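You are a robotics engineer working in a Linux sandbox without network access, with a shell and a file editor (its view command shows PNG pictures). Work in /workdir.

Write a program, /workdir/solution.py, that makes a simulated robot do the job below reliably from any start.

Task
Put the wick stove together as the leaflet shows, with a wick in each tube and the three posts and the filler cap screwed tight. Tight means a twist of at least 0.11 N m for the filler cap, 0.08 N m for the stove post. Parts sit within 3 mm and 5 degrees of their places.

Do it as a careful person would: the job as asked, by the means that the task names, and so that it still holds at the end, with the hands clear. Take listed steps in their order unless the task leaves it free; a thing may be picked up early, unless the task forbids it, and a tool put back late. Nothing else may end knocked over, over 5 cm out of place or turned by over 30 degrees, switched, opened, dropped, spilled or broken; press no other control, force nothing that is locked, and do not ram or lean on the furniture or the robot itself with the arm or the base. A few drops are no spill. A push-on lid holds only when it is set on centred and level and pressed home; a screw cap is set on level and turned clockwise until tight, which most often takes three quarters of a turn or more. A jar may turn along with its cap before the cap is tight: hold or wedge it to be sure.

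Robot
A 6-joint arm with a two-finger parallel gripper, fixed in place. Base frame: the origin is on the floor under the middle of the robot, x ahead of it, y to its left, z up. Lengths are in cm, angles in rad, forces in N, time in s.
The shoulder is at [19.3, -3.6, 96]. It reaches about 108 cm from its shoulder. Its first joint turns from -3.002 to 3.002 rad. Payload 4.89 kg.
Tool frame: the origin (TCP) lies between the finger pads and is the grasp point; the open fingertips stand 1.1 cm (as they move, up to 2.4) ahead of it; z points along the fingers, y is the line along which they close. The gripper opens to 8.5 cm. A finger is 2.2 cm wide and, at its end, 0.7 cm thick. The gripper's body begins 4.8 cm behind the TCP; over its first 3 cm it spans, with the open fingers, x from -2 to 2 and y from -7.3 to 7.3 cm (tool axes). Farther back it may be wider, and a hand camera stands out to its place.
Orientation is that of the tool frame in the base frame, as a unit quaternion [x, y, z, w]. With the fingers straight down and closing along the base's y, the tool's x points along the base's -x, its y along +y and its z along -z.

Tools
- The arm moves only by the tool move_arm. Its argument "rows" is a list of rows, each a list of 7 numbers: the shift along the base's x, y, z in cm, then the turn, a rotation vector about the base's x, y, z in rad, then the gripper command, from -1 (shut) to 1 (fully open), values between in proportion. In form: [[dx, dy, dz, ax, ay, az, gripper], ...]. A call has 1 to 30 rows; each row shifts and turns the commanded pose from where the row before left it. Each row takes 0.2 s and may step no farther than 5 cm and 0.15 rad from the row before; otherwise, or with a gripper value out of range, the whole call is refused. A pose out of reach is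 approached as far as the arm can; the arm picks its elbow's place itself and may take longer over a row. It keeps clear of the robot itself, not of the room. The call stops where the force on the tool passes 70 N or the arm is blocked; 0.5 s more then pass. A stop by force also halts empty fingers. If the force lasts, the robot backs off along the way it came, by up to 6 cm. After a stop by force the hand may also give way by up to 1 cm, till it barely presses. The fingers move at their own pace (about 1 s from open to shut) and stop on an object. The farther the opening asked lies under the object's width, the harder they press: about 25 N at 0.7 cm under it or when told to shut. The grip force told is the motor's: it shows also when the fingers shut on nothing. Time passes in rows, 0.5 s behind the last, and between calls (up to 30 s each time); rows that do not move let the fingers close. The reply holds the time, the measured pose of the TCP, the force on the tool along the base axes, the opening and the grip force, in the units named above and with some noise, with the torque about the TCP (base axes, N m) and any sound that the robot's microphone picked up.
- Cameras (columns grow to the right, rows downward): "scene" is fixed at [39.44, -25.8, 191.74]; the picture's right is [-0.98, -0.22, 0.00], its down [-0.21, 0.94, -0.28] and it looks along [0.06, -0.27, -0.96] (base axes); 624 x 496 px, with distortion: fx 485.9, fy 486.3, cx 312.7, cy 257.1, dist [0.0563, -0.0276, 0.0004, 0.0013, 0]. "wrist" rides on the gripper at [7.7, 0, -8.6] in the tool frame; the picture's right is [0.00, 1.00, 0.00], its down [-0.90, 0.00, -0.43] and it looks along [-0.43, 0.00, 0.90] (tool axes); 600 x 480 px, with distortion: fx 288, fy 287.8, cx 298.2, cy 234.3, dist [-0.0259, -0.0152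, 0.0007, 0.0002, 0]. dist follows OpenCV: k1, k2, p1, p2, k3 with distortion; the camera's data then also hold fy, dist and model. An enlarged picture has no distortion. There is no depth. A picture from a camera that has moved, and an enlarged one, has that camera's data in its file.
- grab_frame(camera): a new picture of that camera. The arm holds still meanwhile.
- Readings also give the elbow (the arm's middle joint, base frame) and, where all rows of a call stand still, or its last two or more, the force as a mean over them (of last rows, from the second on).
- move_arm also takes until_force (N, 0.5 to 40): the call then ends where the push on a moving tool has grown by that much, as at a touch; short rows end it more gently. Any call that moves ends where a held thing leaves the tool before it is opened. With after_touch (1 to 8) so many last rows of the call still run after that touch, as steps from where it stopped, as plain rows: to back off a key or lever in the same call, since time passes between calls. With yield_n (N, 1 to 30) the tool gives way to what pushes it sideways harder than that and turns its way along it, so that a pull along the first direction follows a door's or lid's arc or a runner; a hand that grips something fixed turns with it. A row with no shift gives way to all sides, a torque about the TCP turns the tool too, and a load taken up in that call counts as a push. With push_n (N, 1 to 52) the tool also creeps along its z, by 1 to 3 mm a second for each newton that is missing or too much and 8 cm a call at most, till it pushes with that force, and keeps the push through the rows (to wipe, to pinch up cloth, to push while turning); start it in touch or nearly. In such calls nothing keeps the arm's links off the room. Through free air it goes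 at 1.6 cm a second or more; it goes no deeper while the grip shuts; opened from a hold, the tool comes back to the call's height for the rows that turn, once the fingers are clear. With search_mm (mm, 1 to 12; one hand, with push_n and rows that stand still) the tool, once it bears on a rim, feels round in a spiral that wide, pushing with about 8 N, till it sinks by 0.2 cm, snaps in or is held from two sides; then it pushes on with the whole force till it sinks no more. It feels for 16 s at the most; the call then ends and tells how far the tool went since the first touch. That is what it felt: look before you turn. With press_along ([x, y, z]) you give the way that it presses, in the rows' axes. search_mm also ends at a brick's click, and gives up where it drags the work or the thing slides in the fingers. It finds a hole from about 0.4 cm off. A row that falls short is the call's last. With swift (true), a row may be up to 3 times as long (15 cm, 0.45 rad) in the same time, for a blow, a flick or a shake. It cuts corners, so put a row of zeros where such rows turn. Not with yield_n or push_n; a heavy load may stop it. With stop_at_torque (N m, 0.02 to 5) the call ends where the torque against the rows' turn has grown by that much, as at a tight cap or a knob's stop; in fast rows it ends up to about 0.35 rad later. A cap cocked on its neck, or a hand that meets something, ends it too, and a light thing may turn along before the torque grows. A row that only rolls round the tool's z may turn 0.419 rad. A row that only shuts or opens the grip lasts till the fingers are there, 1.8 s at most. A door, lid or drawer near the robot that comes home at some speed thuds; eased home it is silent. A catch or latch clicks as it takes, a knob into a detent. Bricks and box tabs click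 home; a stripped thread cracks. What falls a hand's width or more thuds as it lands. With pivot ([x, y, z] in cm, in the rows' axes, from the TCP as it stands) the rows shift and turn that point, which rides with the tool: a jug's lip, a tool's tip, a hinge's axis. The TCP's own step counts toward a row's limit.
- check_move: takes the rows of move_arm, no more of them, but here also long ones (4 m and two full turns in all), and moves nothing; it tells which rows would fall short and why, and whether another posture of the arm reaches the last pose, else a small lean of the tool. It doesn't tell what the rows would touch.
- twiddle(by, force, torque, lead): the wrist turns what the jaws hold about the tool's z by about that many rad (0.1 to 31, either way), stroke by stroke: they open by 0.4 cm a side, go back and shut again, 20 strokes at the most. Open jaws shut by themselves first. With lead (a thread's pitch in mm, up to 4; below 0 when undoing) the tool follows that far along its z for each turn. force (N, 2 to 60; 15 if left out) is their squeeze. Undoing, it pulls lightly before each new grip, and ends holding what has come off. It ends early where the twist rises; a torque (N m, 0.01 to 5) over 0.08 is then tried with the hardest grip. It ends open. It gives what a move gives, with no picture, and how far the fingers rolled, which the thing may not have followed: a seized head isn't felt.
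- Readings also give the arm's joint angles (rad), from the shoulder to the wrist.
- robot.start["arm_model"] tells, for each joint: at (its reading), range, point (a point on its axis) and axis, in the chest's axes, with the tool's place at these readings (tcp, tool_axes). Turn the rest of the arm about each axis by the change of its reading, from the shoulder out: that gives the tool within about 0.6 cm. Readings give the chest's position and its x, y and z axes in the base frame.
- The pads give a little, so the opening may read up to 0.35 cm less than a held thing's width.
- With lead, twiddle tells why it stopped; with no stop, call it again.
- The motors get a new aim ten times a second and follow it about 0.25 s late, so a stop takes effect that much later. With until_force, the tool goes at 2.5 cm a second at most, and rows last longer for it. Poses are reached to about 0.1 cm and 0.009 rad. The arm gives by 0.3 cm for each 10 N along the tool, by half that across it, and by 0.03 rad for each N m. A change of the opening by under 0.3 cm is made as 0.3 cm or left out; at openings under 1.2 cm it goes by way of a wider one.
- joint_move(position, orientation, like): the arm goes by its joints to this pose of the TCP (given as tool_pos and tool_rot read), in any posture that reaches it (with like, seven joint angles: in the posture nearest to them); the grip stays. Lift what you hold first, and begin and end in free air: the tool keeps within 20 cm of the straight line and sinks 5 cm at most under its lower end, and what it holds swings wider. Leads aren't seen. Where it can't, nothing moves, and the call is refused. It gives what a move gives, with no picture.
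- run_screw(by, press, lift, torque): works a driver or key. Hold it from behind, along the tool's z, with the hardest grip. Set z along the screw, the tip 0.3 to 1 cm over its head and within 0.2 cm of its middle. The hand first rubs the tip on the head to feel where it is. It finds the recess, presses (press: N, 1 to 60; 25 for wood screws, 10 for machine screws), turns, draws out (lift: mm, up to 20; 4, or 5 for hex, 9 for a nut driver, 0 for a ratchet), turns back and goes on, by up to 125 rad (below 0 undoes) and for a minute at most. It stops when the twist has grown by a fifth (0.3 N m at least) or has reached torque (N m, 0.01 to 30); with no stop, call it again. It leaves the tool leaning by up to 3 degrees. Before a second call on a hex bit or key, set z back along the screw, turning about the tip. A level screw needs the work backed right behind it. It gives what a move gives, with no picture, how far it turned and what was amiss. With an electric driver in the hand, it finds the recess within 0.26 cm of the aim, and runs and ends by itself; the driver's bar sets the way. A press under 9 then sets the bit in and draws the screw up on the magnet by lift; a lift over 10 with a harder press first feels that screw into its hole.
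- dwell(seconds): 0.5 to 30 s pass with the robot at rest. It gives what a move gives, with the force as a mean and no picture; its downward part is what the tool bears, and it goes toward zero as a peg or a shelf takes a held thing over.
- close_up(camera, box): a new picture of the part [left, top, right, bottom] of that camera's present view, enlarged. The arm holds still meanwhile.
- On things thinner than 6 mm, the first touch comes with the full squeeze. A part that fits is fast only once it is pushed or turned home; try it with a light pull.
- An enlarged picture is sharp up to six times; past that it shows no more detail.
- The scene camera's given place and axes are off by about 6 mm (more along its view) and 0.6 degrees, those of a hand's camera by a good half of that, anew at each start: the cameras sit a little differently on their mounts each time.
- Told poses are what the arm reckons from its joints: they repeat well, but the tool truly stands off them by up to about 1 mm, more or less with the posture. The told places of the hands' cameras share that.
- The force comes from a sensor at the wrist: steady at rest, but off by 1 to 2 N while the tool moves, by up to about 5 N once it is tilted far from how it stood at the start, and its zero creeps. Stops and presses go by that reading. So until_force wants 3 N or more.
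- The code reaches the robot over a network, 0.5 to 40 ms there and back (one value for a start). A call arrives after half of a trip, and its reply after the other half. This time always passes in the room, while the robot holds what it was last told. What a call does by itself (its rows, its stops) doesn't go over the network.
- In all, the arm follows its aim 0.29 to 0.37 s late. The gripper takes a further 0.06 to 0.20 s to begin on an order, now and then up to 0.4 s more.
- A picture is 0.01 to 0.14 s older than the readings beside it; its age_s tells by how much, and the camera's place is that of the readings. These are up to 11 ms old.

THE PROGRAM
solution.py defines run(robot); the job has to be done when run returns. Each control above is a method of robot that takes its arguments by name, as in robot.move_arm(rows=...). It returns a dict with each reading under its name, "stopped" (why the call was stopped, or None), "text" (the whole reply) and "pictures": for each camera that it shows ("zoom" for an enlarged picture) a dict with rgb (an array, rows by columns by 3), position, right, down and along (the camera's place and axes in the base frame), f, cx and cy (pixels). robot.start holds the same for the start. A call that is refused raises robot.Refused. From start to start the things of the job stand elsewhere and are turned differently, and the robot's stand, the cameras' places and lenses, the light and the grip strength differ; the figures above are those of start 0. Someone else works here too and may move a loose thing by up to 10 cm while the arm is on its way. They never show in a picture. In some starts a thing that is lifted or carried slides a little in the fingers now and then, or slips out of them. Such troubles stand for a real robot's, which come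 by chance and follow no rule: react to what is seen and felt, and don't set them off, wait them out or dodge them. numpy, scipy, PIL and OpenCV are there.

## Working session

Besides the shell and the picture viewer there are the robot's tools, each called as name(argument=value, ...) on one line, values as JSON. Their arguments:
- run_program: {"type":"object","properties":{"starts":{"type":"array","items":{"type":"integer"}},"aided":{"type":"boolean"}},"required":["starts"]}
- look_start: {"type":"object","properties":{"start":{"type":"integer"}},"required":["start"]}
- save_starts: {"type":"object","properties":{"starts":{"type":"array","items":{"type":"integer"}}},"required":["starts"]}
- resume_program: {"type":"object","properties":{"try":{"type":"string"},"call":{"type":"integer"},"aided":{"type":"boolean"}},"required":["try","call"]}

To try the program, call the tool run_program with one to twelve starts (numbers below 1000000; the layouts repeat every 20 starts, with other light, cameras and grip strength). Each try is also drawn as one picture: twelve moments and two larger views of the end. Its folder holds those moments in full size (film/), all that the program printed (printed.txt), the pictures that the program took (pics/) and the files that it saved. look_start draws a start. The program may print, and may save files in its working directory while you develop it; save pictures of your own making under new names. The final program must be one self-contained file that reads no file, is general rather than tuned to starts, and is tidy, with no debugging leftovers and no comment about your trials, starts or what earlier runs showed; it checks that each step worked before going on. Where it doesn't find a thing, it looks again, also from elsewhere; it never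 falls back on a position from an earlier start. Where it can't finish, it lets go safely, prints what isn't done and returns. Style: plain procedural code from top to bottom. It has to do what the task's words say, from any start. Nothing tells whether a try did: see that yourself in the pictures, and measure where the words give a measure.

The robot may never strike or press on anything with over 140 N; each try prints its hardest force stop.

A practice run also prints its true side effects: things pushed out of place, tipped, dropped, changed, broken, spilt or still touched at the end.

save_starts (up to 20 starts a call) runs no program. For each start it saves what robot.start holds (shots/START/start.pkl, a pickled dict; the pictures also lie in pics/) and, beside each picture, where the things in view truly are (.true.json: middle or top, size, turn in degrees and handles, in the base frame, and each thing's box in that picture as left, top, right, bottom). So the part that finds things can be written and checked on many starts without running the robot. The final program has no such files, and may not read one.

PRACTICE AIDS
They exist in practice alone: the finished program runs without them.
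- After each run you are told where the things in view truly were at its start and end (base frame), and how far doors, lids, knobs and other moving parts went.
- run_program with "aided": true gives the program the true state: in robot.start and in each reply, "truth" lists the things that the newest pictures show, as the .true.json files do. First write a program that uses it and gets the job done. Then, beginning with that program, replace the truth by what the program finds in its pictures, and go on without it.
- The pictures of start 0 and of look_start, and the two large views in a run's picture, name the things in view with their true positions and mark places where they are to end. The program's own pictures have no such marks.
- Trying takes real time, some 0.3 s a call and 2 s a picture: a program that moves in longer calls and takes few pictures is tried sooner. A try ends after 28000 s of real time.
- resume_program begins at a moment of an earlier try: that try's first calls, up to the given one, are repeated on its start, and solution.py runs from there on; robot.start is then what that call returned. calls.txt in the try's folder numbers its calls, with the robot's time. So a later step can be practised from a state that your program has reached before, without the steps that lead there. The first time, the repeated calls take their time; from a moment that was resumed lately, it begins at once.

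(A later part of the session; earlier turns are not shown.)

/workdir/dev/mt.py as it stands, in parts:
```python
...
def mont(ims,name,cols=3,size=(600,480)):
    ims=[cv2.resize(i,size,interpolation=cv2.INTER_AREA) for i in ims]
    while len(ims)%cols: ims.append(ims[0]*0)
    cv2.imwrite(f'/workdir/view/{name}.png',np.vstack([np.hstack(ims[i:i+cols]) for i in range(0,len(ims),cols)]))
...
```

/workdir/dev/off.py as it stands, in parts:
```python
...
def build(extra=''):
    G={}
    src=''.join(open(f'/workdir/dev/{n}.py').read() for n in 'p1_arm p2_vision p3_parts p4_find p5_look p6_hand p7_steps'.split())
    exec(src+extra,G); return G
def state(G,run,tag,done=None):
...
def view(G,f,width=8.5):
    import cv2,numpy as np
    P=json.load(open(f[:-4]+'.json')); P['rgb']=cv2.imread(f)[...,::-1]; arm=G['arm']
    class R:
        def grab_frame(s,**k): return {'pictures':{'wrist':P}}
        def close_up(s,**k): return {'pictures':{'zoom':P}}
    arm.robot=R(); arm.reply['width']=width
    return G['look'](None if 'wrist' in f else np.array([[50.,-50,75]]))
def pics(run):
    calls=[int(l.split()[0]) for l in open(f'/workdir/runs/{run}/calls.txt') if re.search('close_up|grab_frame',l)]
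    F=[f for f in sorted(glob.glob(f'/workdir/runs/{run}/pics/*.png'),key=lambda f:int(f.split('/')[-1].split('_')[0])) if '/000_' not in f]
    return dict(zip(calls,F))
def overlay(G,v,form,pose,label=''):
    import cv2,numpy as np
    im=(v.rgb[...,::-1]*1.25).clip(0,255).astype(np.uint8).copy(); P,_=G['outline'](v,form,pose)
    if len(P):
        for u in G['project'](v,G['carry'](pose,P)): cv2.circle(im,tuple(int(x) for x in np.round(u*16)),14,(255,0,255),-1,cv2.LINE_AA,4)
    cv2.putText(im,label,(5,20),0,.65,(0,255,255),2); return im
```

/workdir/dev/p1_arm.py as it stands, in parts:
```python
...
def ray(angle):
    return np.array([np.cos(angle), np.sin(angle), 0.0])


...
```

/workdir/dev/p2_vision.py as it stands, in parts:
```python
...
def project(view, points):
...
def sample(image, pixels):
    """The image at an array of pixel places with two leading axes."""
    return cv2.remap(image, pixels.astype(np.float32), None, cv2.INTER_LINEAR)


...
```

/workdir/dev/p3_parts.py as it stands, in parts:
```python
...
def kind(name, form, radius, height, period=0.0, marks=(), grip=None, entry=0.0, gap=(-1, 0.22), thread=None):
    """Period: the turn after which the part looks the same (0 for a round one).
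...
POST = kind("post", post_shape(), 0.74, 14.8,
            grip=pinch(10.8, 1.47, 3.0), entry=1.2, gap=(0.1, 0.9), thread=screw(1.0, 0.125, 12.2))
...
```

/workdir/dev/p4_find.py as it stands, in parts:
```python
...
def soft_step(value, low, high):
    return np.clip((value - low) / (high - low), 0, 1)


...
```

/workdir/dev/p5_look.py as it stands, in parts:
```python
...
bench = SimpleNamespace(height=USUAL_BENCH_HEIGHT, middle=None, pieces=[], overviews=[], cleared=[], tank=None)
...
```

run_program(starts=[21,23,24,26,28,29], aided=true)

```text
start 21: the program ran to its end; ended at 260 s after 136 calls; force stops 0; side effects: none; picture: runs/080_start21/film.png
truly, at the start (base frame, cm): stove tank middle [58.4, -54.0, 77.6], turned -136.0 degrees; burner plate middle [76.8, -42.1, 74.4], turned -136.0 degrees; stiff wick middle [69.4, -26.6, 76.3], turned -132.0 degrees; stiff wick middle [67.0, -29.3, 76.3], turned -132.0 degrees; stiff wick middle [64.6, -32.0, 76.3], turned -132.0 degrees; stiff wick middle [62.1, -34.6, 76.3], turned -132.0 degrees; stiff wick middle [72.2, -29.2, 76.3], turned -132.0 degrees; stiff wick middle [69.8, -31.8, 76.3], turned -132.0 degrees; stiff wick middle [67.4, -34.5, 76.3], turned -132.0 degrees; stiff wick middle [65.0, -37.2, 76.3], turned -132.0 degrees; narrow chimney middle [77.5, -18.1, 76.5], turned 171.0 degrees; middle chimney middle [48.9, -71.6, 77.4], turned -141.0 degrees; green jacket middle [71.0, -81.5, 78.3], turned 85.0 degrees; flame spreader middle [26.6, -76.0, 74.5], turned -77.0 degrees; pan ring middle [93.0, -30.3, 74.2], turned -119.0 degrees; filler cap middle [34.3, -55.9, 73.8], turned 76.0 degrees
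truly, at the end (base frame, cm): stove tank middle [58.4, -54.0, 77.6], turned -136.0 degrees; burner plate middle [76.8, -42.1, 74.4], turned -136.0 degrees; stiff wick middle [69.4, -26.6, 76.3], turned -132.0 degrees; stiff wick middle [67.0, -29.3, 76.3], turned -132.0 degrees; stiff wick middle [64.6, -32.0, 76.3], turned -132.0 degrees; stiff wick middle [62.1, -34.6, 76.3], turned -132.0 degrees; stiff wick middle [72.2, -29.2, 76.3], turned -132.0 degrees; stiff wick middle [69.8, -31.8, 76.3], turned -132.0 degrees; stiff wick middle [67.4, -34.5, 76.3], turned -132.0 degrees; stiff wick middle [65.0, -37.2, 76.3], turned -132.0 degrees; narrow chimney middle [77.5, -18.1, 76.5], turned 171.0 degrees; middle chimney middle [48.9, -71.6, 77.4], turned -141.0 degrees; green jacket middle [71.0, -81.5, 78.3], turned 85.0 degrees; flame spreader middle [26.6, -76.0, 74.5], turned -77.0 degrees; pan ring middle [93.0, -30.3, 74.2], turned -119.0 degrees; filler cap middle [34.3, -55.9, 73.8], turned 76.0 degrees
0 [ 37. -88.] []
1 [ 55. -82.] []

start 23: the program ran to its end; ended at 251 s after 136 calls; force stops 0; side effects: none; picture: runs/080_start23/film.png
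truly, at the start (base frame, cm): stove tank middle [45.8, -55.2, 77.6], turned -141.0 degrees; burner plate middle [67.6, -47.2, 74.4], turned -125.0 degrees; stiff wick middle [59.1, -29.2, 76.3], turned -132.0 degrees; stiff wick middle [56.7, -31.9, 76.3], turned -132.0 degrees; stiff wick middle [54.3, -34.5, 76.3], turned -132.0 degrees; stiff wick middle [51.8, -37.2, 76.3], turned -132.0 degrees; stiff wick middle [61.9, -31.8, 76.3], turned -132.0 degrees; stiff wick middle [59.5, -34.4, 76.3], turned -132.0 degrees; stiff wick middle [57.1, -37.1, 76.3], turned -132.0 degrees; stiff wick middle [54.6, -39.8, 76.3], turned -132.0 degrees; narrow chimney middle [65.0, -24.0, 76.5], turned -43.0 degrees; middle chimney middle [57.7, -78.9, 77.4], turned -117.0 degrees; green jacket middle [19.4, -84.5, 78.3], turned 14.0 degrees; flame spreader middle [6.8, -77.1, 74.5], turned -63.0 degrees; pan ring middle [82.1, -33.4, 74.2], turned -125.0 degrees; filler cap middle [35.3, -71.5, 73.8], turned -18.0 degrees
truly, at the end (base frame, cm): stove tank middle [45.8, -55.2, 77.6], turned -141.0 degrees; burner plate middle [67.6, -47.2, 74.4], turned -125.0 degrees; stiff wick middle [59.1, -29.2, 76.3], turned -132.0 degrees; stiff wick middle [56.7, -31.9, 76.3], turned -132.0 degrees; stiff wick middle [54.3, -34.5, 76.3], turned -132.0 degrees; stiff wick middle [61.9, -31.8, 76.3], turned -132.0 degrees; stiff wick middle [59.5, -34.4, 76.3], turned -132.0 degrees; stiff wick middle [57.1, -37.1, 76.3], turned -132.0 degrees; stiff wick middle [54.6, -39.8, 76.3], turned -132.0 degrees; narrow chimney middle [65.0, -24.0, 76.5], turned -43.0 degrees; middle chimney middle [57.7, -78.9, 77.4], turned -117.0 degrees; green jacket middle [19.4, -84.5, 78.3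], turned 14.0 degrees; flame spreader middle [6.8, -77.1, 74.5], turned -63.0 degrees; pan ring middle [82.1, -33.4, 74.2], turned -125.0 degrees; filler cap middle [35.3, -71.5, 73.8], turned -18.0 degrees; stove post middle [23.9, -61.7, 80.9], turned -135.0 degrees
0 [ 44. -81.] []
1 [ 32. -91.] []

start 24: the program ran to its end; ended at 202 s after 111 calls; force stops 0; side effects: stove post1 is still touched; picture: runs/080_start24/film.png
truly, at the start (base frame, cm): stove tank middle [56.0, -55.8, 77.6], turned -133.0 degrees; burner plate middle [73.8, -45.3, 74.4], turned -120.0 degrees; stiff wick middle [67.0, -25.5, 76.3], turned -139.0 degrees; stiff wick middle [64.3, -27.8, 76.3], turned -139.0 degrees; stiff wick middle [61.6, -30.2, 76.3], turned -139.0 degrees; stiff wick middle [58.9, -32.6, 76.3], turned -139.0 degrees; stiff wick middle [69.5, -28.3, 76.3], turned -139.0 degrees; stiff wick middle [66.8, -30.7, 76.3], turned -139.0 degrees; stiff wick middle [64.1, -33.1, 76.3], turned -139.0 degrees; stiff wick middle [61.4, -35.4, 76.3], turned -139.0 degrees; narrow chimney middle [76.5, -23.7, 76.5], turned 43.0 degrees; middle chimney middle [45.4, -72.5, 77.4], turned -134.0 degrees; green jacket middle [36.2, -90.9, 78.3], turned 168.0 degrees; flame spreader middle [24.1, -77.1, 74.5], turned 74.0 degrees; pan ring middle [91.0, -33.5, 74.2], turned -122.0 degrees; filler cap middle [34.2, -55.1, 73.8], turned 3.0 degrees
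truly, at the end (base frame, cm): stove tank middle [56.0, -55.8, 77.6], turned -133.0 degrees; burner plate middle [73.8, -45.3, 74.4], turned -120.0 degrees; stiff wick middle [67.0, -25.5, 76.3], turned -139.0 degrees; stiff wick middle [64.3, -27.8, 76.3], turned -139.0 degrees; stiff wick middle [61.6, -30.2, 76.3], turned -139.0 degrees; stiff wick middle [58.9, -32.6, 76.3], turned -139.0 degrees; stiff wick middle [69.5, -28.3, 76.3], turned -139.0 degrees; stiff wick middle [66.8, -30.7, 76.3], turned -139.0 degrees; stiff wick middle [64.1, -33.1, 76.3], turned -139.0 degrees; stiff wick middle [61.4, -35.4, 76.3], turned -139.0 degrees; narrow chimney middle [76.5, -23.7, 76.5], turned 43.0 degrees; middle chimney middle [45.4, -72.5, 77.4], turned -134.0 degrees; green jacket middle [36.2, -90.9, 78.3], turned 168.0 degrees; flame spreader middle [24.1, -77.1, 74.5], turned 74.0 degrees; pan ring middle [91.0, -33.5, 74.2], turned -122.0 degrees; filler cap middle [34.2, -55.1, 73.8], turned 3.0 degrees
0 [ 62. -78.] []
[111] the post has slipped in the fingers
1 trouble

start 26: the program ran to its end; ended at 259 s after 140 calls; force stops 0; side effects: none; picture: runs/080_start26/film.png
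truly, at the start (base frame, cm): stove tank middle [48.5, -57.9, 77.6], turned -128.0 degrees; burner plate middle [64.8, -46.1, 74.4], turned -136.0 degrees; stiff wick middle [59.8, -27.4, 76.3], turned -140.0 degrees; stiff wick middle [57.1, -29.7, 76.3], turned -140.0 degrees; stiff wick middle [54.3, -32.1, 76.3], turned -140.0 degrees; stiff wick middle [51.6, -34.4, 76.3], turned -140.0 degrees; stiff wick middle [62.3, -30.3, 76.3], turned -140.0 degrees; stiff wick middle [59.5, -32.6, 76.3], turned -140.0 degrees; stiff wick middle [56.8, -35.0, 76.3], turned -140.0 degrees; stiff wick middle [54.0, -37.3, 76.3], turned -140.0 degrees; narrow chimney middle [64.4, -21.5, 76.5], turned -143.0 degrees; middle chimney middle [33.8, -71.3, 77.4], turned 18.0 degrees; green jacket middle [21.3, -86.6, 78.3], turned -109.0 degrees; flame spreader middle [56.7, -75.2, 74.5], turned -151.0 degrees; pan ring middle [81.6, -35.0, 74.2], turned -115.0 degrees; filler cap middle [16.9, -64.0, 73.8], turned 66.0 degrees
truly, at the end (base frame, cm): stove tank middle [48.5, -57.9, 77.6], turned -128.0 degrees; burner plate middle [64.8, -46.1, 74.4], turned -136.0 degrees; stiff wick middle [59.8, -27.4, 76.3], turned -140.0 degrees; stiff wick middle [57.1, -29.7, 76.3], turned -140.0 degrees; stiff wick middle [54.3, -32.1, 76.3], turned -140.0 degrees; stiff wick middle [51.6, -34.4, 76.3], turned -140.0 degrees; stiff wick middle [62.3, -30.3, 76.3], turned -140.0 degrees; stiff wick middle [59.5, -32.6, 76.3], turned -140.0 degrees; stiff wick middle [56.8, -35.0, 76.3], turned -140.0 degrees; stiff wick middle [54.0, -37.3, 76.3], turned -140.0 degrees; narrow chimney middle [64.4, -21.5, 76.5], turned -143.0 degrees; middle chimney middle [33.8, -71.3, 77.4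], turned 18.0 degrees; green jacket middle [21.3, -86.6, 78.3], turned -109.0 degrees; flame spreader middle [56.7, -75.2, 74.5], turned -151.0 degrees; pan ring middle [81.6, -35.0, 74.2], turned -115.0 degrees; filler cap middle [16.9, -64.0, 73.8], turned 66.0 degrees
0 [ 49. -86.] []
1 [ 69. -72.] []

start 28: the program ran to its end; ended at 199 s after 106 calls; force stops 0; side effects: stove post1 is still touched; picture: runs/080_start28/film.png
truly, at the start (base frame, cm): stove tank middle [52.2, -52.0, 77.6], turned -138.0 degrees; burner plate middle [73.3, -44.9, 74.4], turned -131.0 degrees; stiff wick middle [63.3, -21.5, 76.3], turned -137.0 degrees; stiff wick middle [60.6, -23.9, 76.3], turned -137.0 degrees; stiff wick middle [58.0, -26.4, 76.3], turned -137.0 degrees; stiff wick middle [55.3, -28.8, 76.3], turned -137.0 degrees; stiff wick middle [65.8, -24.3, 76.3], turned -137.0 degrees; stiff wick middle [63.2, -26.7, 76.3], turned -137.0 degrees; stiff wick middle [60.6, -29.1, 76.3], turned -137.0 degrees; stiff wick middle [57.9, -31.6, 76.3], turned -137.0 degrees; narrow chimney middle [74.5, -14.5, 76.5], turned -135.0 degrees; middle chimney middle [42.7, -74.1, 77.4], turned 142.0 degrees; green jacket middle [36.9, -91.6, 78.3], turned -148.0 degrees; flame spreader middle [18.0, -74.1, 74.5], turned 118.0 degrees; pan ring middle [87.1, -29.2, 74.2], turned -123.0 degrees; filler cap middle [21.7, -61.3, 73.8], turned -140.0 degrees
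truly, at the end (base frame, cm): stove tank middle [52.2, -52.0, 77.6], turned -138.0 degrees; burner plate middle [73.3, -44.9, 74.4], turned -131.0 degrees; stiff wick middle [60.6, -23.9, 76.3], turned -137.0 degrees; stiff wick middle [58.0, -26.4, 76.3], turned -137.0 degrees; stiff wick middle [55.3, -28.8, 76.3], turned -137.0 degrees; stiff wick middle [65.8, -24.3, 76.3], turned -137.0 degrees; stiff wick middle [63.2, -26.7, 76.3], turned -137.0 degrees; stiff wick middle [60.6, -29.1, 76.3], turned -137.0 degrees; stiff wick middle [57.9, -31.6, 76.3], turned -137.0 degrees; narrow chimney middle [74.5, -14.5, 76.5], turned -135.0 degrees; middle chimney middle [42.7, -74.1, 77.4], turned 142.0 degrees; green jacket middle [36.9, -91.6, 78.3], turned -148.0 degrees; flame spreader middle [18.0, -74.1, 74.5], turned 118.0 degrees; pan ring middle [87.1, -29.2, 74.2], turned -123.0 degrees; filler cap middle [21.7, -61.3, 73.8], turned -140.0 degrees; stove post middle [32.3, -60.2, 80.9], turned -138.0 degrees
0 [ 26. -82.] []
[106] the arm met something on its way
1 trouble

start 29: the program ran to its end; ended at 264 s after 141 calls; force stops 0; side effects: none; picture: runs/080_start29/film.png
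truly, at the start (base frame, cm): stove tank middle [58.8, -58.6, 77.6], turned -132.0 degrees; burner plate middle [80.2, -46.9, 74.4], turned -128.0 degrees; stiff wick middle [73.1, -32.0, 76.3], turned -143.0 degrees; stiff wick middle [70.3, -34.2, 76.3], turned -143.0 degrees; stiff wick middle [67.4, -36.4, 76.3], turned -143.0 degrees; stiff wick middle [64.5, -38.6, 76.3], turned -143.0 degrees; stiff wick middle [75.4, -35.0, 76.3], turned -143.0 degrees; stiff wick middle [72.6, -37.2, 76.3], turned -143.0 degrees; stiff wick middle [69.7, -39.4, 76.3], turned -143.0 degrees; stiff wick middle [66.8, -41.6, 76.3], turned -143.0 degrees; narrow chimney middle [78.4, -24.4, 76.5], turned 145.0 degrees; middle chimney middle [44.3, -73.9, 77.4], turned -150.0 degrees; green jacket middle [39.4, -93.4, 78.3], turned -103.0 degrees; flame spreader middle [26.5, -83.9, 74.5], turned -132.0 degrees; pan ring middle [94.2, -33.4, 74.2], turned -41.0 degrees; filler cap middle [33.8, -61.8, 73.8], turned 39.0 degrees
truly, at the end (base frame, cm): stove tank middle [58.8, -58.6, 77.6], turned -132.0 degrees; burner plate middle [80.2, -46.9, 74.4], turned -128.0 degrees; stiff wick middle [73.1, -32.0, 76.3], turned -143.0 degrees; stiff wick middle [70.3, -34.2, 76.3], turned -143.0 degrees; stiff wick middle [67.4, -36.4, 76.3], turned -143.0 degrees; stiff wick middle [64.5, -38.6, 76.3], turned -143.0 degrees; stiff wick middle [75.4, -35.0, 76.3], turned -143.0 degrees; stiff wick middle [72.6, -37.2, 76.3], turned -143.0 degrees; stiff wick middle [69.7, -39.4, 76.3], turned -143.0 degrees; stiff wick middle [66.8, -41.6, 76.3], turned -143.0 degrees; narrow chimney middle [78.4, -24.4, 76.5], turned 145.0 degrees; middle chimney middle [44.3, -73.9, 77.4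], turned -150.0 degrees; green jacket middle [39.4, -93.4, 78.3], turned -103.0 degrees; flame spreader middle [26.5, -83.9, 74.5], turned -132.0 degrees; pan ring middle [94.2, -33.4, 74.2], turned -41.0 degrees; filler cap middle [33.8, -61.8, 73.8], turned 39.0 degrees
0 [ 61. -79.] []
1 [ 77. -65.] []
```

```bash
cd /workdir; tail -9 runs/080_start24/log.txt | cut -c1-200; tail -5 runs/080_start28/log.txt | cut -c1-220; python3 - <<'E'
import sys; sys.path.insert(0,'/workdir/dev')
from off import *; from mt import mont; import cv2
ims=[]
for f in sorted(glob.glob('runs/080_start*/lay*.pkl')):
    ims.append(pickle.load(open(f,'rb'))['close'][0].rgb[...,::-1].copy())
P=pics('080_start24'); ims.append(cv2.imread(P[max(P)]))
mont(ims,'a',4,(500,400))
E
```

```text
[103]   move_arm {'until_force': 15} 3 z 93.70 F [0.5, -0.1, 0.1] T [0.01, 0.09, 0.02] w 3.01 
[104]   fit#48 fit_standing post block q=0.55 n=431 [ 34.855 -64.82   72.91 ] d [ 0.005 -0.021  0.   ] [0.    0.    0.004] tilt 0.000
[106]   move_arm {'until_force': 6} 9 z 86.69 F [0.3, -0.1, 1.1] T [0.01, 0.04, 0.0] w 3.01 
[110]   move_arm {'until_force': 8} 9 z 90.68 F [-0.3, 0.1, -1.0] T [0.0, -0.03, -0.01] w 1.47 
[111]   fit#49 measure_hold post q=0.48 n=113 [ 34.843 -64.735  77.304] d [ 0.048 -0.018  0.002] [-0.001 -0.004 -0.   ] tilt 0.003
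[111]   fit#50 measure_hold post q=0.54 n=118 [ 34.842 -64.792  77.105] d [ 0.042 -0.019  0.001] [-0.003  0.005  0.001] tilt 0.008
[111]   fit#51 measure_hold post q=0.54 n=111 [ 34.84  -64.113  77.781] d [-0.108 -0.025  0.011] [ 0.001 -0.009  0.006] tilt 0.114
[111]   fit#52 measure_hold post q=0.51 n=125 [ 34.812 -65.057  76.204] d [ 0.022 -0.042  0.002] [ 0.006  0.001 -0.005] tilt 0.006
[111] TROUBLE the post has slipped in the fingers
[100]   move_arm {'until_force': 6} 9 z 86.69 F [0.5, 0.1, 0.6] T [-0.01, 0.08, 0.0] w 3.04 
[102]   move_arm {'until_force': 8} 9 z 90.63 F [-0.2, 0.3, -0.4] T [-0.02, -0.01, -0.03] w 1.47 
[103]   fit#46 measure_hold post q=0.87 n=113 [ 28.709 -63.641  77.226] d [0.019 0.032 0.001] [0.002 0.006 0.   ] tilt 0.005
[106]   move_arm {'until_force': 15} 5 z 91.05 F [1.2, 3.3, -1.0] T [-0.27, 0.17, -0.4] w 1.47 the forearm leant on something, up to 97 N hardest press of base, trunk or arm so far: 97 N stops so far: 1 stopped in row 5:
[106] TROUBLE the arm met something on its way
```

View /workdir/view/a.png

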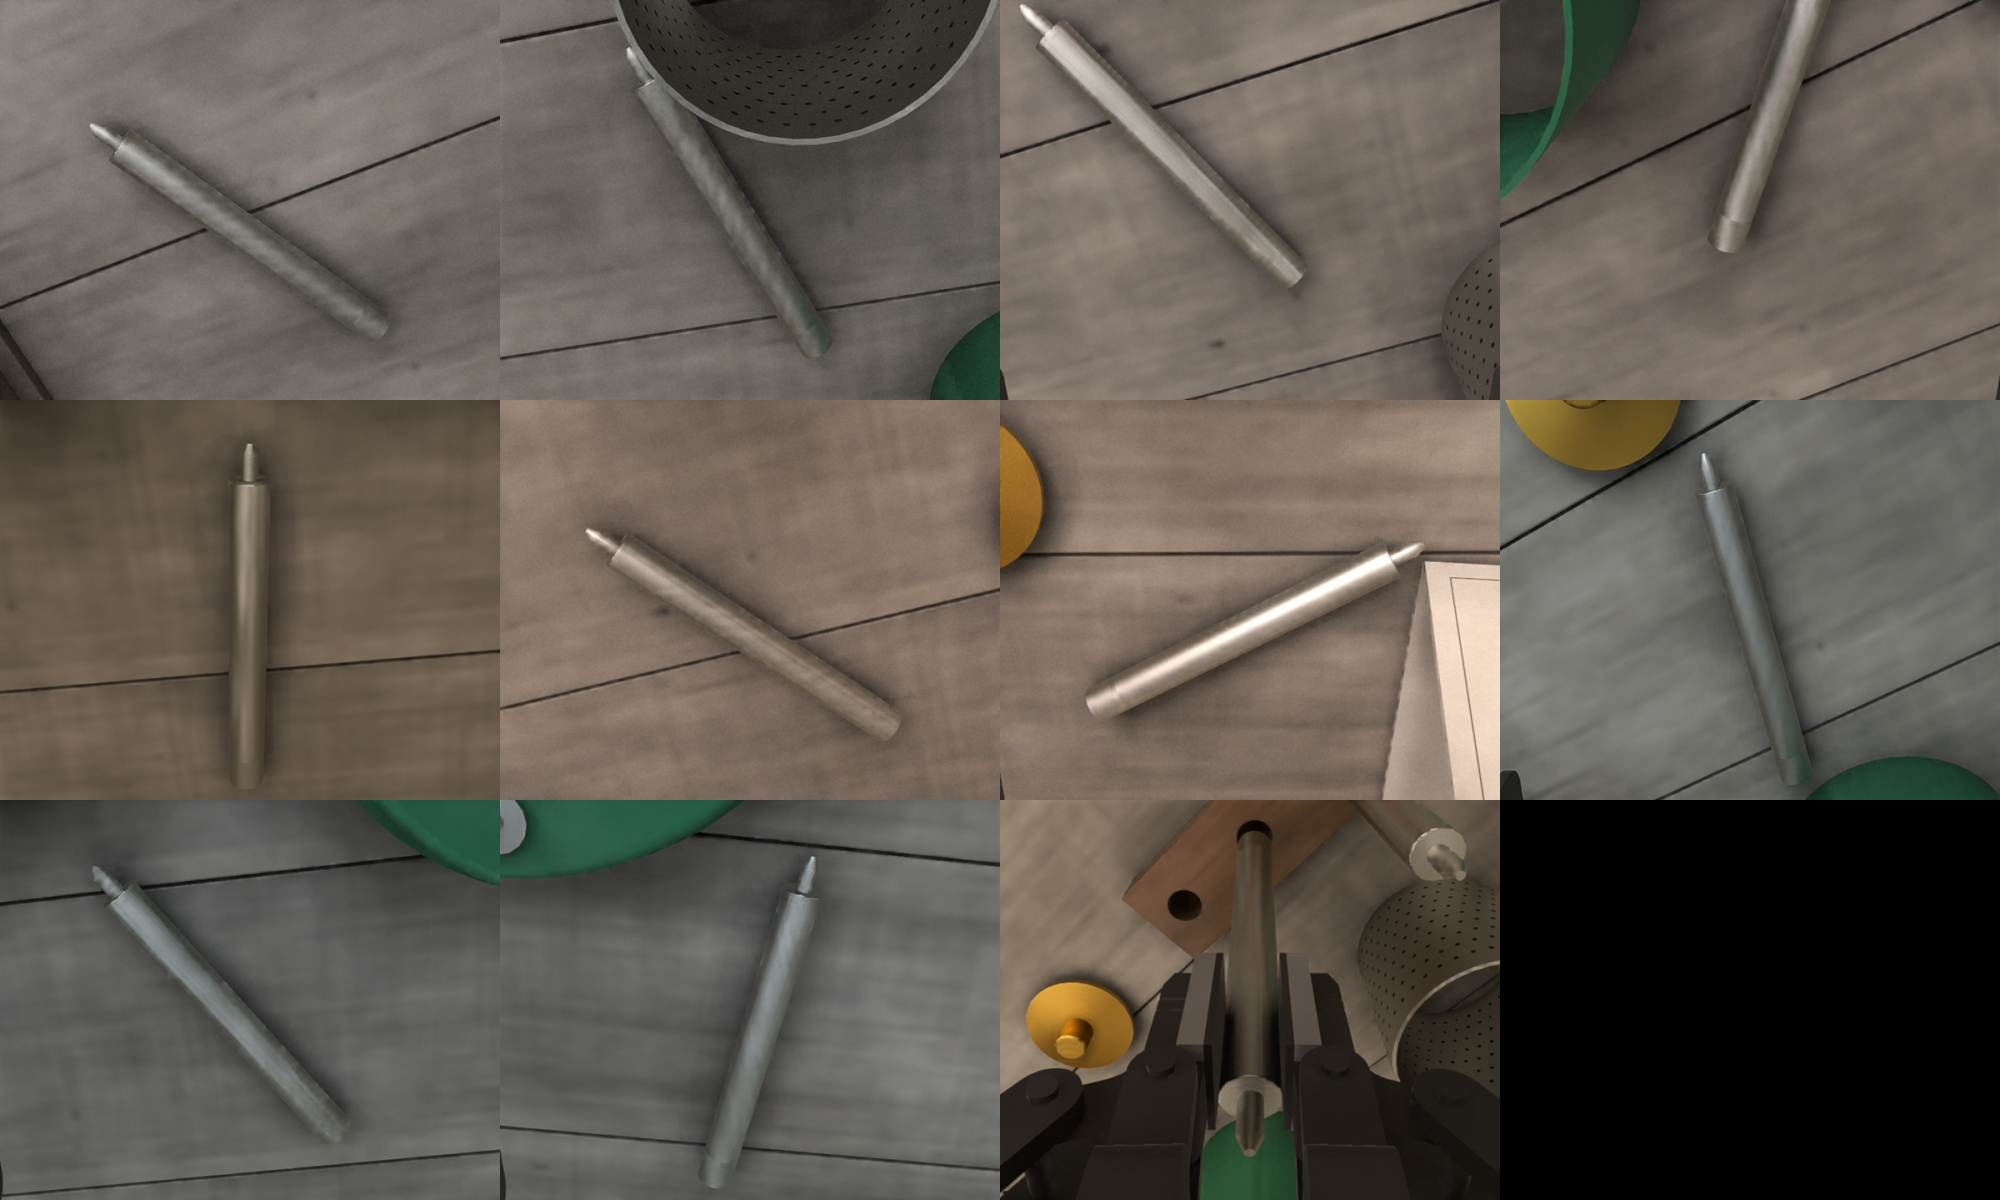

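```bash
cd /workdir; cat > dev/t30.py <<'E'
import sys; sys.path.insert(0,'/workdir/dev')
from off import *; import cv2
G=build()
for d in sorted(glob.glob('runs/068_start*')+glob.glob('runs/055_start*')+glob.glob('runs/053_start*')+glob.glob('runs/080_start*')):
    run=d[5:]; L=open(d+'/log.txt').read(); P=pics(run)
    m=[(int(a),float(b)) for a,b in re.findall(r'\[(\d+)\]   fit#\d+ (?:check|measure)_hold post q=([\d.]+)',L)]
    if not m: continue
    first={}
    for c,q in m: first.setdefault(c,q)
    c=min(first,key=first.get); j=json.load(open(P[c][:-4]+'.json')); j['rgb']=cv2.imread(P[c])[...,::-1]; v=G['make_view'](j)
    s=np.sqrt(sum((x*x).sum(-1) for x in v.slopes)); w=[float(x) for x in re.findall(r'(?:check|measure)_hold wick q=([\d.]+)',L)] or [0]
    b=[float(x) for x in re.findall(r'fit_standing post block q=([\d.]+)',L)][-3:]
    print(run,'min %.2f med %.2f'%(first[c],np.median(list(first.values()))),'wick %.2f'%min(w),'block %.2f'%min(b),'slope p25 %.4f p50 %.4f p98 %.3f'%tuple(np.percentile(s,[25,50,98])),'lvl %.0f'%v.rgb.mean())
E
python3 dev/t30.py | sort -k3 -n
```

```text
080_start21 min 0.41 med 0.66 wick 0.00 block 0.39 slope p25 0.0160 p50 0.0265 p98 0.382 lvl 70
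080_start24 min 0.48 med 0.70 wick 0.00 block 0.52 slope p25 0.0087 p50 0.0143 p98 0.344 lvl 63
053_start47 min 0.49 med 0.80 wick 0.77 block 0.79 slope p25 0.0129 p50 0.0205 p98 0.311 lvl 86
053_start45 min 0.51 med 0.88 wick 0.86 block 0.88 slope p25 0.0097 p50 0.0157 p98 0.317 lvl 81
080_start29 min 0.52 med 0.68 wick 0.00 block 0.38 slope p25 0.0081 p50 0.0136 p98 0.369 lvl 66
055_start65 min 0.56 med 0.88 wick 0.86 block 0.77 slope p25 0.0077 p50 0.0127 p98 0.347 lvl 90
055_start59 min 0.73 med 0.81 wick 0.81 block 0.81 slope p25 0.0145 p50 0.0245 p98 0.411 lvl 73
068_start94 min 0.73 med 0.82 wick 0.77 block 0.79 slope p25 0.0071 p50 0.0116 p98 0.316 lvl 111
068_start88 min 0.74 med 0.90 wick 0.81 block 0.88 slope p25 0.0084 p50 0.0135 p98 0.296 lvl 101
055_start61 min 0.75 med 0.81 wick 0.74 block 0.85 slope p25 0.0092 p50 0.0164 p98 0.371 lvl 101
068_start80 min 0.75 med 0.79 wick 0.81 block 0.83 slope p25 0.0131 p50 0.0219 p98 0.330 lvl 94
055_start60 min 0.76 med 0.85 wick 0.86 block 0.80 slope p25 0.0099 p50 0.0173 p98 0.420 lvl 92
055_start64 min 0.76 med 0.84 wick 0.86 block 0.85 slope p25 0.0108 p50 0.0184 p98 0.395 lvl 56
068_start90 min 0.76 med 0.83 wick 0.75 block 0.81 slope p25 0.0086 p50 0.0142 p98 0.322 lvl 72
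053_start48 min 0.77 med 0.87 wick 0.87 block 0.87 slope p25 0.0098 p50 0.0157 p98 0.277 lvl 71
068_start81 min 0.77 med 0.84 wick 0.71 block 0.89 slope p25 0.0079 p50 0.0134 p98 0.312 lvl 86
068_start89 min 0.77 med 0.86 wick 0.91 block 0.86 slope p25 0.0137 p50 0.0219 p98 0.307 lvl 69
053_start50 min 0.78 med 0.89 wick 0.89 block 0.85 slope p25 0.0130 p50 0.0214 p98 0.350 lvl 78
053_start41 min 0.79 med 0.87 wick 0.85 block 0.88 slope p25 0.0096 p50 0.0179 p98 0.451 lvl 65
053_start46 min 0.79 med 0.83 wick 0.84 block 0.79 slope p25 0.0117 p50 0.0192 p98 0.318 lvl 90
053_start52 min 0.79 med 0.83 wick 0.87 block 0.84 slope p25 0.0087 p50 0.0154 p98 0.432 lvl 72
053_start53 min 0.79 med 0.88 wick 0.85 block 0.84 slope p25 0.0102 p50 0.0175 p98 0.437 lvl 91
055_start63 min 0.79 med 0.86 wick 0.87 block 0.86 slope p25 0.0093 p50 0.0150 p98 0.294 lvl 94
055_start57 min 0.80 med 0.88 wick 0.90 block 0.84 slope p25 0.0120 p50 0.0204 p98 0.517 lvl 83
055_start58 min 0.80 med 0.87 wick 0.89 block 0.86 slope p25 0.0107 p50 0.0193 p98 0.449 lvl 76
055_start66 min 0.80 med 0.85 wick 0.80 block 0.88 slope p25 0.0088 p50 0.0146 p98 0.390 lvl 91
055_start62 min 0.81 med 0.85 wick 0.81 block 0.85 slope p25 0.0094 p50 0.0156 p98 0.364 lvl 94
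068_start84 min 0.81 med 0.87 wick 0.86 block 0.85 slope p25 0.0090 p50 0.0162 p98 0.410 lvl 75
055_start56 min 0.82 med 0.85 wick 0.85 block 0.82 slope p25 0.0081 p50 0.0133 p98 0.317 lvl 82
068_start83 min 0.82 med 0.90 wick 0.87 block 0.84 slope p25 0.0146 p50 0.0232 p98 0.302 lvl 68
068_start85 min 0.82 med 0.85 wick 0.77 block 0.85 slope p25 0.0072 p50 0.0117 p98 0.345 lvl 86
053_start43 min 0.83 med 0.88 wick 0.87 block 0.87 slope p25 0.0143 p50 0.0225 p98 0.305 lvl 77
053_start40 min 0.84 med 0.87 wick 0.87 block 0.86 slope p25 0.0188 p50 0.0298 p98 0.346 lvl 62
055_start67 min 0.84 med 0.90 wick 0.85 block 0.88 slope p25 0.0112 p50 0.0179 p98 0.373 lvl 84
068_start82 min 0.84 med 0.89 wick 0.83 block 0.83 slope p25 0.0097 p50 0.0162 p98 0.359 lvl 77
068_start86 min 0.84 med 0.89 wick 0.86 block 0.88 slope p25 0.0093 p50 0.0164 p98 0.435 lvl 81
080_start26 min 0.87 med 0.89 wick 0.00 block 0.66 slope p25 0.0138 p50 0.0234 p98 0.360 lvl 85
080_start28 min 0.87 med 0.90 wick 0.00 block 0.43 slope p25 0.0085 p50 0.0141 p98 0.376 lvl 62
080_start23 min 0.90 med 0.91 wick 0.00 block 0.46 slope p25 0.0105 p50 0.0172 p98 0.342 lvl 84
```

```bash
cd /workdir; for s in 24 21 29; do echo "== $s"; grep -E "post|leant|TROUBLE|stop" runs/080_start$s/log.txt | grep -v "PLAN" | tail -n +3 | cut -c1-175 | tail -19; done
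```

```text
== 24
[31]   fit#41 fit_standing post block q=0.41 n=662 [  14.053 -102.731   72.91 ] d [ 0.005 -0.036  0.   ] [0.    0.    0.004] tilt 0.000
[31] IDENTIFY post block (array([ 34.802, -64.844,  72.91 ]), np.float64(0.0))
[45]   fit#42 fit_standing post block q=0.89 n=516 [ 34.819 -64.838  72.91 ] d [0.016 0.005 0.   ] [ 0.     0.    -0.002] tilt 0.000
[53]   fit#43 measure_hold post q=0.91 n=111 [ 31.286 -68.298  77.385] d [0.031 0.007 0.002] [-0.     0.003 -0.   ] tilt 0.004
[57]   move_arm {'until_force': 5} 12 z 81.65 F [-0.1, -1.1, 1.2] T [0.18, 0.08, 0.08] w 1.47 stopped in row 12: the force on the tool changed by as much as was asked; the com
[97]   fit#44 fit_standing post block q=0.51 n=431 [ 34.853 -64.824  72.91 ] d [0.035 0.014 0.   ] [ 0.     0.    -0.001] tilt 0.000
[98]   fit#45 fit_standing post block q=0.52 n=431 [ 34.845 -64.791  72.91 ] d [ 0.026 -0.167  0.   ] [ 0.     0.    -0.042] tilt 0.000
[98] IDENTIFY post block (array([ 34.845, -64.791,  72.91 ]), np.float64(0.0))
[99]   fit#46 fit_standing post block q=0.55 n=431 [ 34.852 -64.84   72.91 ] d [ 0.008 -0.048  0.   ] [0.    0.    0.001] tilt 0.000
[100]   fit#47 fit_standing post block q=0.52 n=431 [ 34.851 -64.799  72.91 ] d [ 0.006 -0.007  0.   ] [ 0.     0.    -0.043] tilt 0.000
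[100] IDENTIFY post block (array([ 34.851, -64.799,  72.91 ]), np.float64(0.0))
[104]   fit#48 fit_standing post block q=0.55 n=431 [ 34.855 -64.82   72.91 ] d [ 0.005 -0.021  0.   ] [0.    0.    0.004] tilt 0.000
[111]   fit#49 measure_hold post q=0.48 n=113 [ 34.843 -64.735  77.304] d [ 0.048 -0.018  0.002] [-0.001 -0.004 -0.   ] tilt 0.003
[111]   fit#50 measure_hold post q=0.54 n=118 [ 34.842 -64.792  77.105] d [ 0.042 -0.019  0.001] [-0.003  0.005  0.001] tilt 0.008
[111]   fit#51 measure_hold post q=0.54 n=111 [ 34.84  -64.113  77.781] d [-0.108 -0.025  0.011] [ 0.001 -0.009  0.006] tilt 0.114
[111]   fit#52 measure_hold post q=0.51 n=125 [ 34.812 -65.057  76.204] d [ 0.022 -0.042  0.002] [ 0.006  0.001 -0.005] tilt 0.006
[111] TROUBLE the post has slipped in the fingers
== 21
[35] IDENTIFY post block (array([ 38.743, -63.407,  72.89 ]), np.float64(0.0))
[49]   fit#41 fit_standing post block q=0.84 n=489 [ 38.852 -63.567  72.89 ] d [-0.041 -0.01   0.   ] [0.    0.    0.002] tilt 0.000
[54]   fit#42 measure_hold post q=0.90 n=117 [ 35.091 -66.727  77.328] d [0.038 0.034 0.005] [0.001 0.007 0.   ] tilt 0.008
[98]   fit#43 fit_standing post block q=0.87 n=430 [ 38.849 -63.475  72.89 ] d [-0.003 -0.058  0.   ] [ 0.     0.    -0.002] tilt 0.000
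[106]   fit#44 measure_hold post q=0.41 n=119 [ 38.921 -63.412  77.301] d [ 0.014  0.106 -0.   ] [-0.007  0.003  0.   ] tilt 0.009
[106]   fit#45 measure_hold post q=0.82 n=119 [ 38.89  -63.382  77.394] d [-0.01  -0.028  0.007] [0.004 0.001 0.001] tilt 0.003
[110]   move_arm {'until_force': 5} 13 z 81.73 F [-1.7, -2.4, -1.2] T [0.1, -0.32, 0.34] w 1.48 stopped in row 13: the force on the tool changed by as much as was asked; the c
== 29
[38] IDENTIFY post block (array([ 35.62 , -68.433,  72.842]), np.float64(0.0))
[52]   fit#42 fit_standing post block q=0.89 n=490 [ 35.698 -68.403  72.842] d [-0.073  0.03   0.   ] [ 0.     0.    -0.002] tilt 0.000
[59]   fit#43 measure_hold post q=0.83 n=112 [ 32.163 -71.973  77.343] d [0.035 0.014 0.003] [-0.002  0.001 -0.   ] tilt 0.002
[63]   move_arm {'until_force': 5} 12 z 81.63 F [-0.3, 2.1, -0.6] T [-0.18, 0.01, -0.16] w 1.49 the forearm leant on something, up to 27 N
[103]   fit#44 fit_standing post block q=0.75 n=431 [ 35.703 -68.403  72.842] d [ 0.005 -0.     0.   ] [ 0.  0. -0.] tilt 0.000
[111]   fit#45 measure_hold post q=0.52 n=117 [ 35.698 -68.312  77.269] d [ 0.073 -0.024  0.005] [-0.001 -0.    -0.   ] tilt 0.001
[111]   fit#46 measure_hold post q=0.56 n=121 [ 35.7   -68.426  76.873] d [ 0.009 -0.021  0.002] [-0.002  0.002  0.001] tilt 0.002
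[111]   fit#47 measure_hold post q=0.57 n=111 [ 35.689 -67.677  77.754] d [-0.067 -0.039  0.007] [ 0.002 -0.004  0.005] tilt 0.115
[111]   fit#48 measure_hold post q=0.58 n=125 [ 35.702 -68.572  76.376] d [ 0.009 -0.018 -0.001] [-0.002  0.001  0.003] tilt 0.002
```

```bash
cd /workdir; cat > dev/t31.py <<'E'
import sys; sys.path.insert(0,'/workdir/dev')
from off import *; from mt import mont; import off,cv2
np.set_printoptions(suppress=True,precision=3,linewidth=200)
ims=[]
for run,cs in (('080_start24',((45,None),(104,None),(111,1))),('080_start29',((52,None),(103,None),(111,1)))):
    G=build(); off.state(G,run,'survey'); P=pics(run); B=G['bench']; blk=[p for p in B.pieces if p.kind.name=='post block'][0]; posts=[p for p in B.pieces if p.kind.name=='post']
    for i,(c,k) in enumerate(cs):
        if i==1: posts[0].on=posts[0].pose=None
        v=off.view(G,P[c],3. if k is None else 1.47)
        if k is None:
            pose,q=G['fit_standing'](blk,[v],blk.pose,.9,.08); blk.pose=pose; ims.append(overlay(G,v,G['loaded_form'](blk,False),pose,'%d %.2f'%(c,q)))
        else:
            p=posts[k]; G['put'](p,G['shifted'](G['pose_of'](p),[0,0,4.]),G['arm']); p.pose[0][1]=0; G['look']=lambda a=None:v; G['measure_hold'](p,True)
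            ims.append(overlay(G,v,p.kind.form,G['pose_of'](p),str(c)))
        print(run,c,json.load(open(P[c][:-4]+'.json'))['age_s'])
mont(ims,'a',3,(660,528))
E
python3 dev/t31.py
```

```text
080_start24 45 0.031
080_start24 104 0.034
080_start24 111 0.036
080_start29 52 0.037
080_start29 103 0.055
080_start29 111 0.051
```

View /workdir/view/a.png

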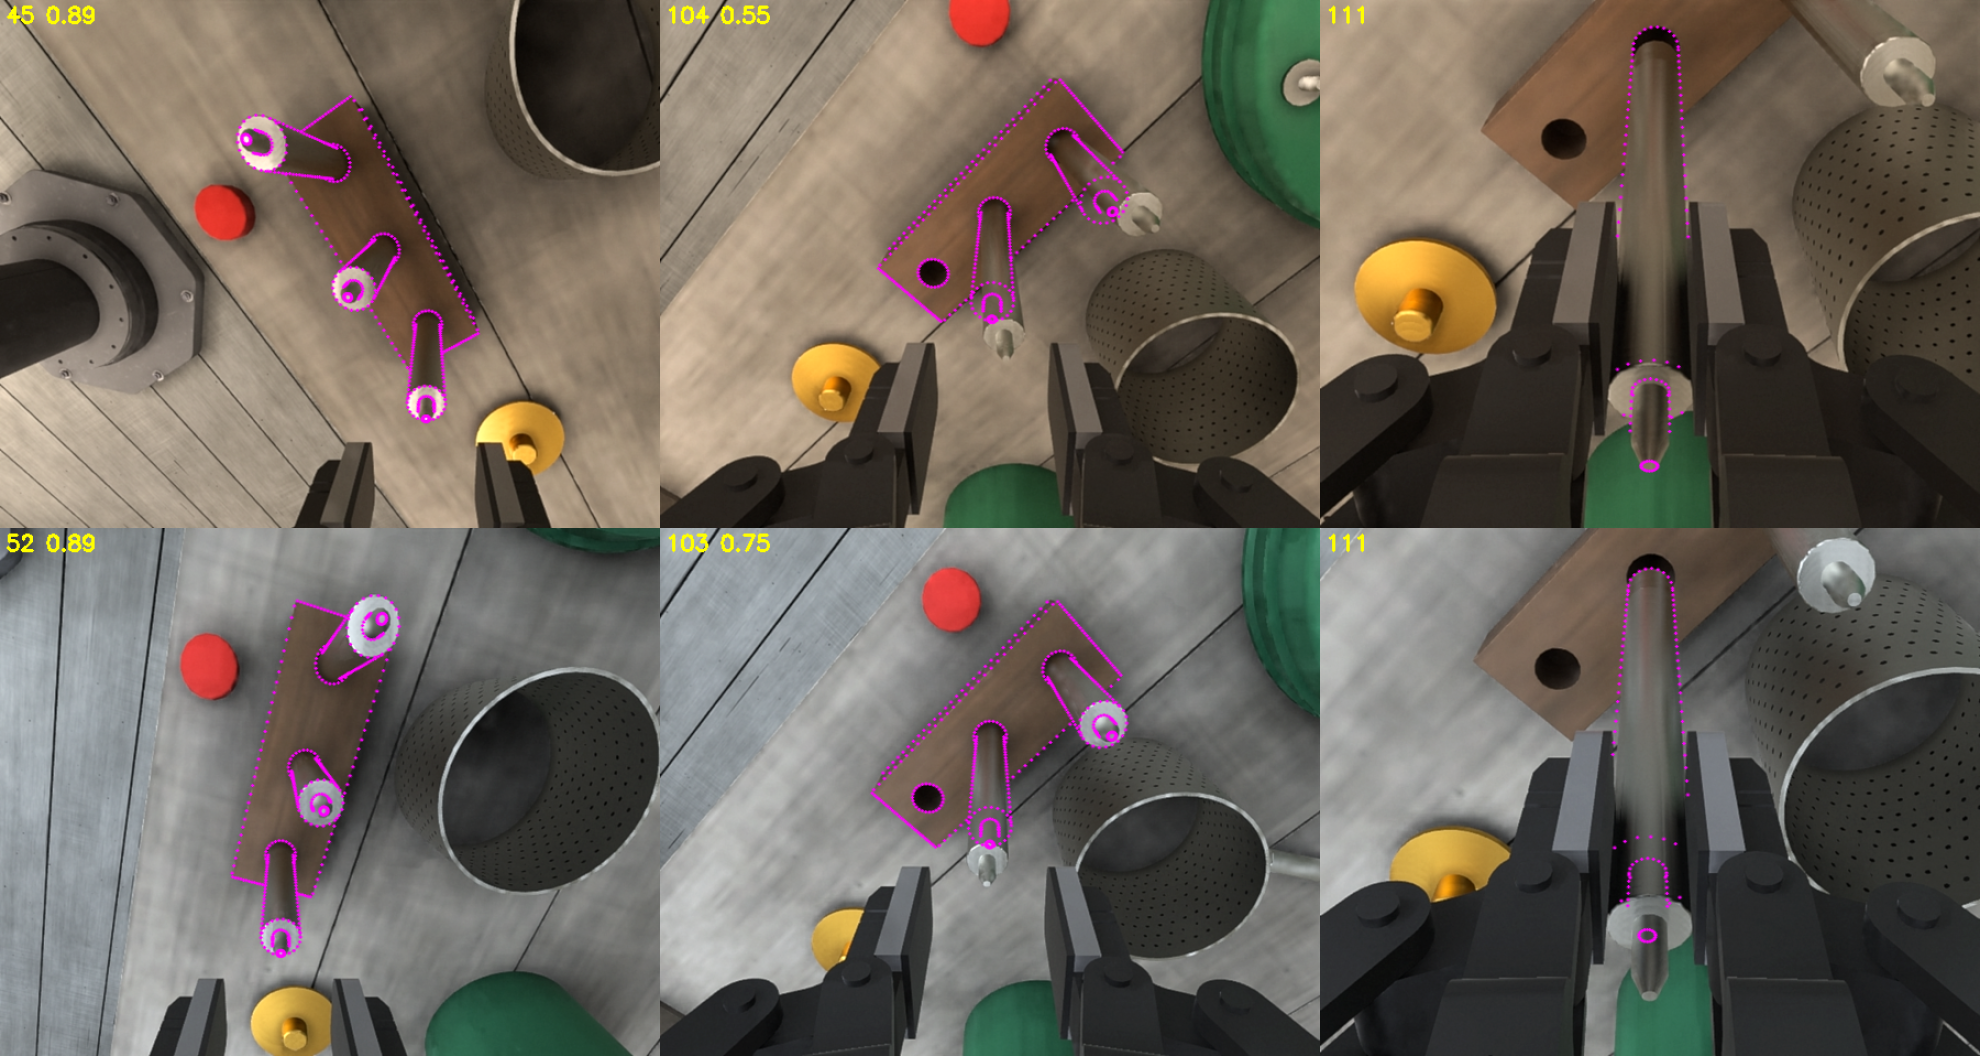

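```bash
cd /workdir; cat > dev/t32.py <<'E'
import sys; sys.path.insert(0,'/workdir/dev')
from off import *; from mt import mont; import off,cv2,time
np.set_printoptions(suppress=True,precision=2,linewidth=200)
G=build(); globals().update({k:v for k,v in G.items() if k not in('view','state','pics')})
def fat(v):
    v.rgb=v.rgb.astype(np.float32); smooth, level = cv2.GaussianBlur(v.rgb, (0, 0), 0.8), cv2.GaussianBlur(v.rgb, (0, 0), 4) + 15
    v.slopes=[cv2.Sobel(smooth, -1, *o) / (8 * level) for o in ((1, 0), (0, 1))]; return v
def new_rod(before, after, its_kind):
    cell=0.25
    offsets = np.arange(-60, 60, cell)
    x, y = np.meshgrid(bench.middle[0] + offsets, bench.middle[1] + offsets)
    points, changes = np.dstack([x, y, np.full(x.shape, bench.height + its_kind.radius)]), []
    for old, new in zip(before, after):
        change = np.log(sample(cv2.GaussianBlur(new.rgb.mean(2),(0,0),.8), project(new, points)) + 8)
        change -= np.log(sample(cv2.GaussianBlur(old.rgb.mean(2),(0,0),.8), project(old, points)) + 8)
        free = sample(new.free, project(new, points)) * sample(old.free, project(old, points)) > 0.99
        changes.append(cv2.GaussianBlur(np.clip(np.abs(change - np.median(change[free])), 0, 0.15) * free,(0,0),1))
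    change, best = np.sort(changes, axis=0)[-2], (0,)
    u, v = np.meshgrid(*[np.arange(-12, 12.1, cell)] * 2)
    for angle in np.arange(0, np.pi, 0.04):
        along, across = np.abs(u * np.cos(angle) + v * np.sin(angle)), np.abs(v * np.cos(angle) - u * np.sin(angle))
        rod = soft_step(along, 7.4, 6.4) * soft_step(across, 1.3, 0.5)
        round_ = (along < 11) * (across < 4) * ((along > 8.5) | (across > 2.3))
        score = cv2.filter2D(change, -1, rod / rod.sum() - round_ / round_.sum())
        at = np.unravel_index(score.argmax(), score.shape)
        if score[at] > best[0]: best = (score[at], points[at], angle)
    return best, change
ims=[]; out=[]
for f in sorted(glob.glob('/workdir/runs/080_start*/lay*.pkl')):
    off.state(G,f.split('/')[3],'survey'); S=pickle.load(open(f,'rb')); t=time.time()
    B,A=[fat(v) for v in S['before']],[fat(v) for v in S['after']]
    best,ch=new_rod(B,A,POST); print(f[14:],'%.3f'%best[0],best[1][:2],'%.2f'%best[2],'at',S['at'][:2],'%.1fs'%(time.time()-t))
    im=cv2.cvtColor((ch/0.15*255).astype(np.uint8),cv2.COLOR_GRAY2BGR)
    for s in(-1,1): cv2.circle(im,tuple(((best[1]+s*9*ray(best[2])-bench.middle)[:2]/.25+240).astype(int)),3,(0,255,255),1)
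    ims.append(im); out.append((f,best))
pickle.dump(out,open('/tmp/rods.pkl','wb')); mont(ims,'a',4,(480,480))
E
timeout 500 python3 dev/t32.py
```

```text
080_start21/lay0.pkl 0.102 [ 37.53 -87.52] 2.84 at [ 36.53 -88.02] 2.1s
080_start21/lay1.pkl 0.092 [ 36.53 -88.02] 2.88 at [ 54.53 -82.02] 1.9s
080_start23/lay0.pkl 0.105 [ 39.82 -78.96] 2.80 at [ 43.82 -81.21] 1.8s
080_start23/lay1.pkl 0.097 [ 31.57 -84.21] 1.56 at [ 31.82 -91.21] 1.7s
080_start24/lay0.pkl 0.103 [ 62.8  -77.91] 2.16 at [ 62.05 -77.91] 1.6s
080_start26/lay0.pkl 0.109 [ 49.01 -85.42] 3.00 at [ 48.51 -85.92] 1.7s
080_start26/lay1.pkl 0.093 [ 68.51 -71.92] 1.28 at [ 68.51 -71.92] 1.7s
080_start28/lay0.pkl 0.111 [ 27.84 -82.81] 2.08 at [ 26.34 -82.06] 1.9s
080_start29/lay0.pkl 0.108 [ 60.28 -78.27] 2.84 at [ 60.78 -78.52] 1.8s
080_start29/lay1.pkl 0.094 [ 76.53 -64.77] 2.20 at [ 76.78 -64.52] 1.7s
```

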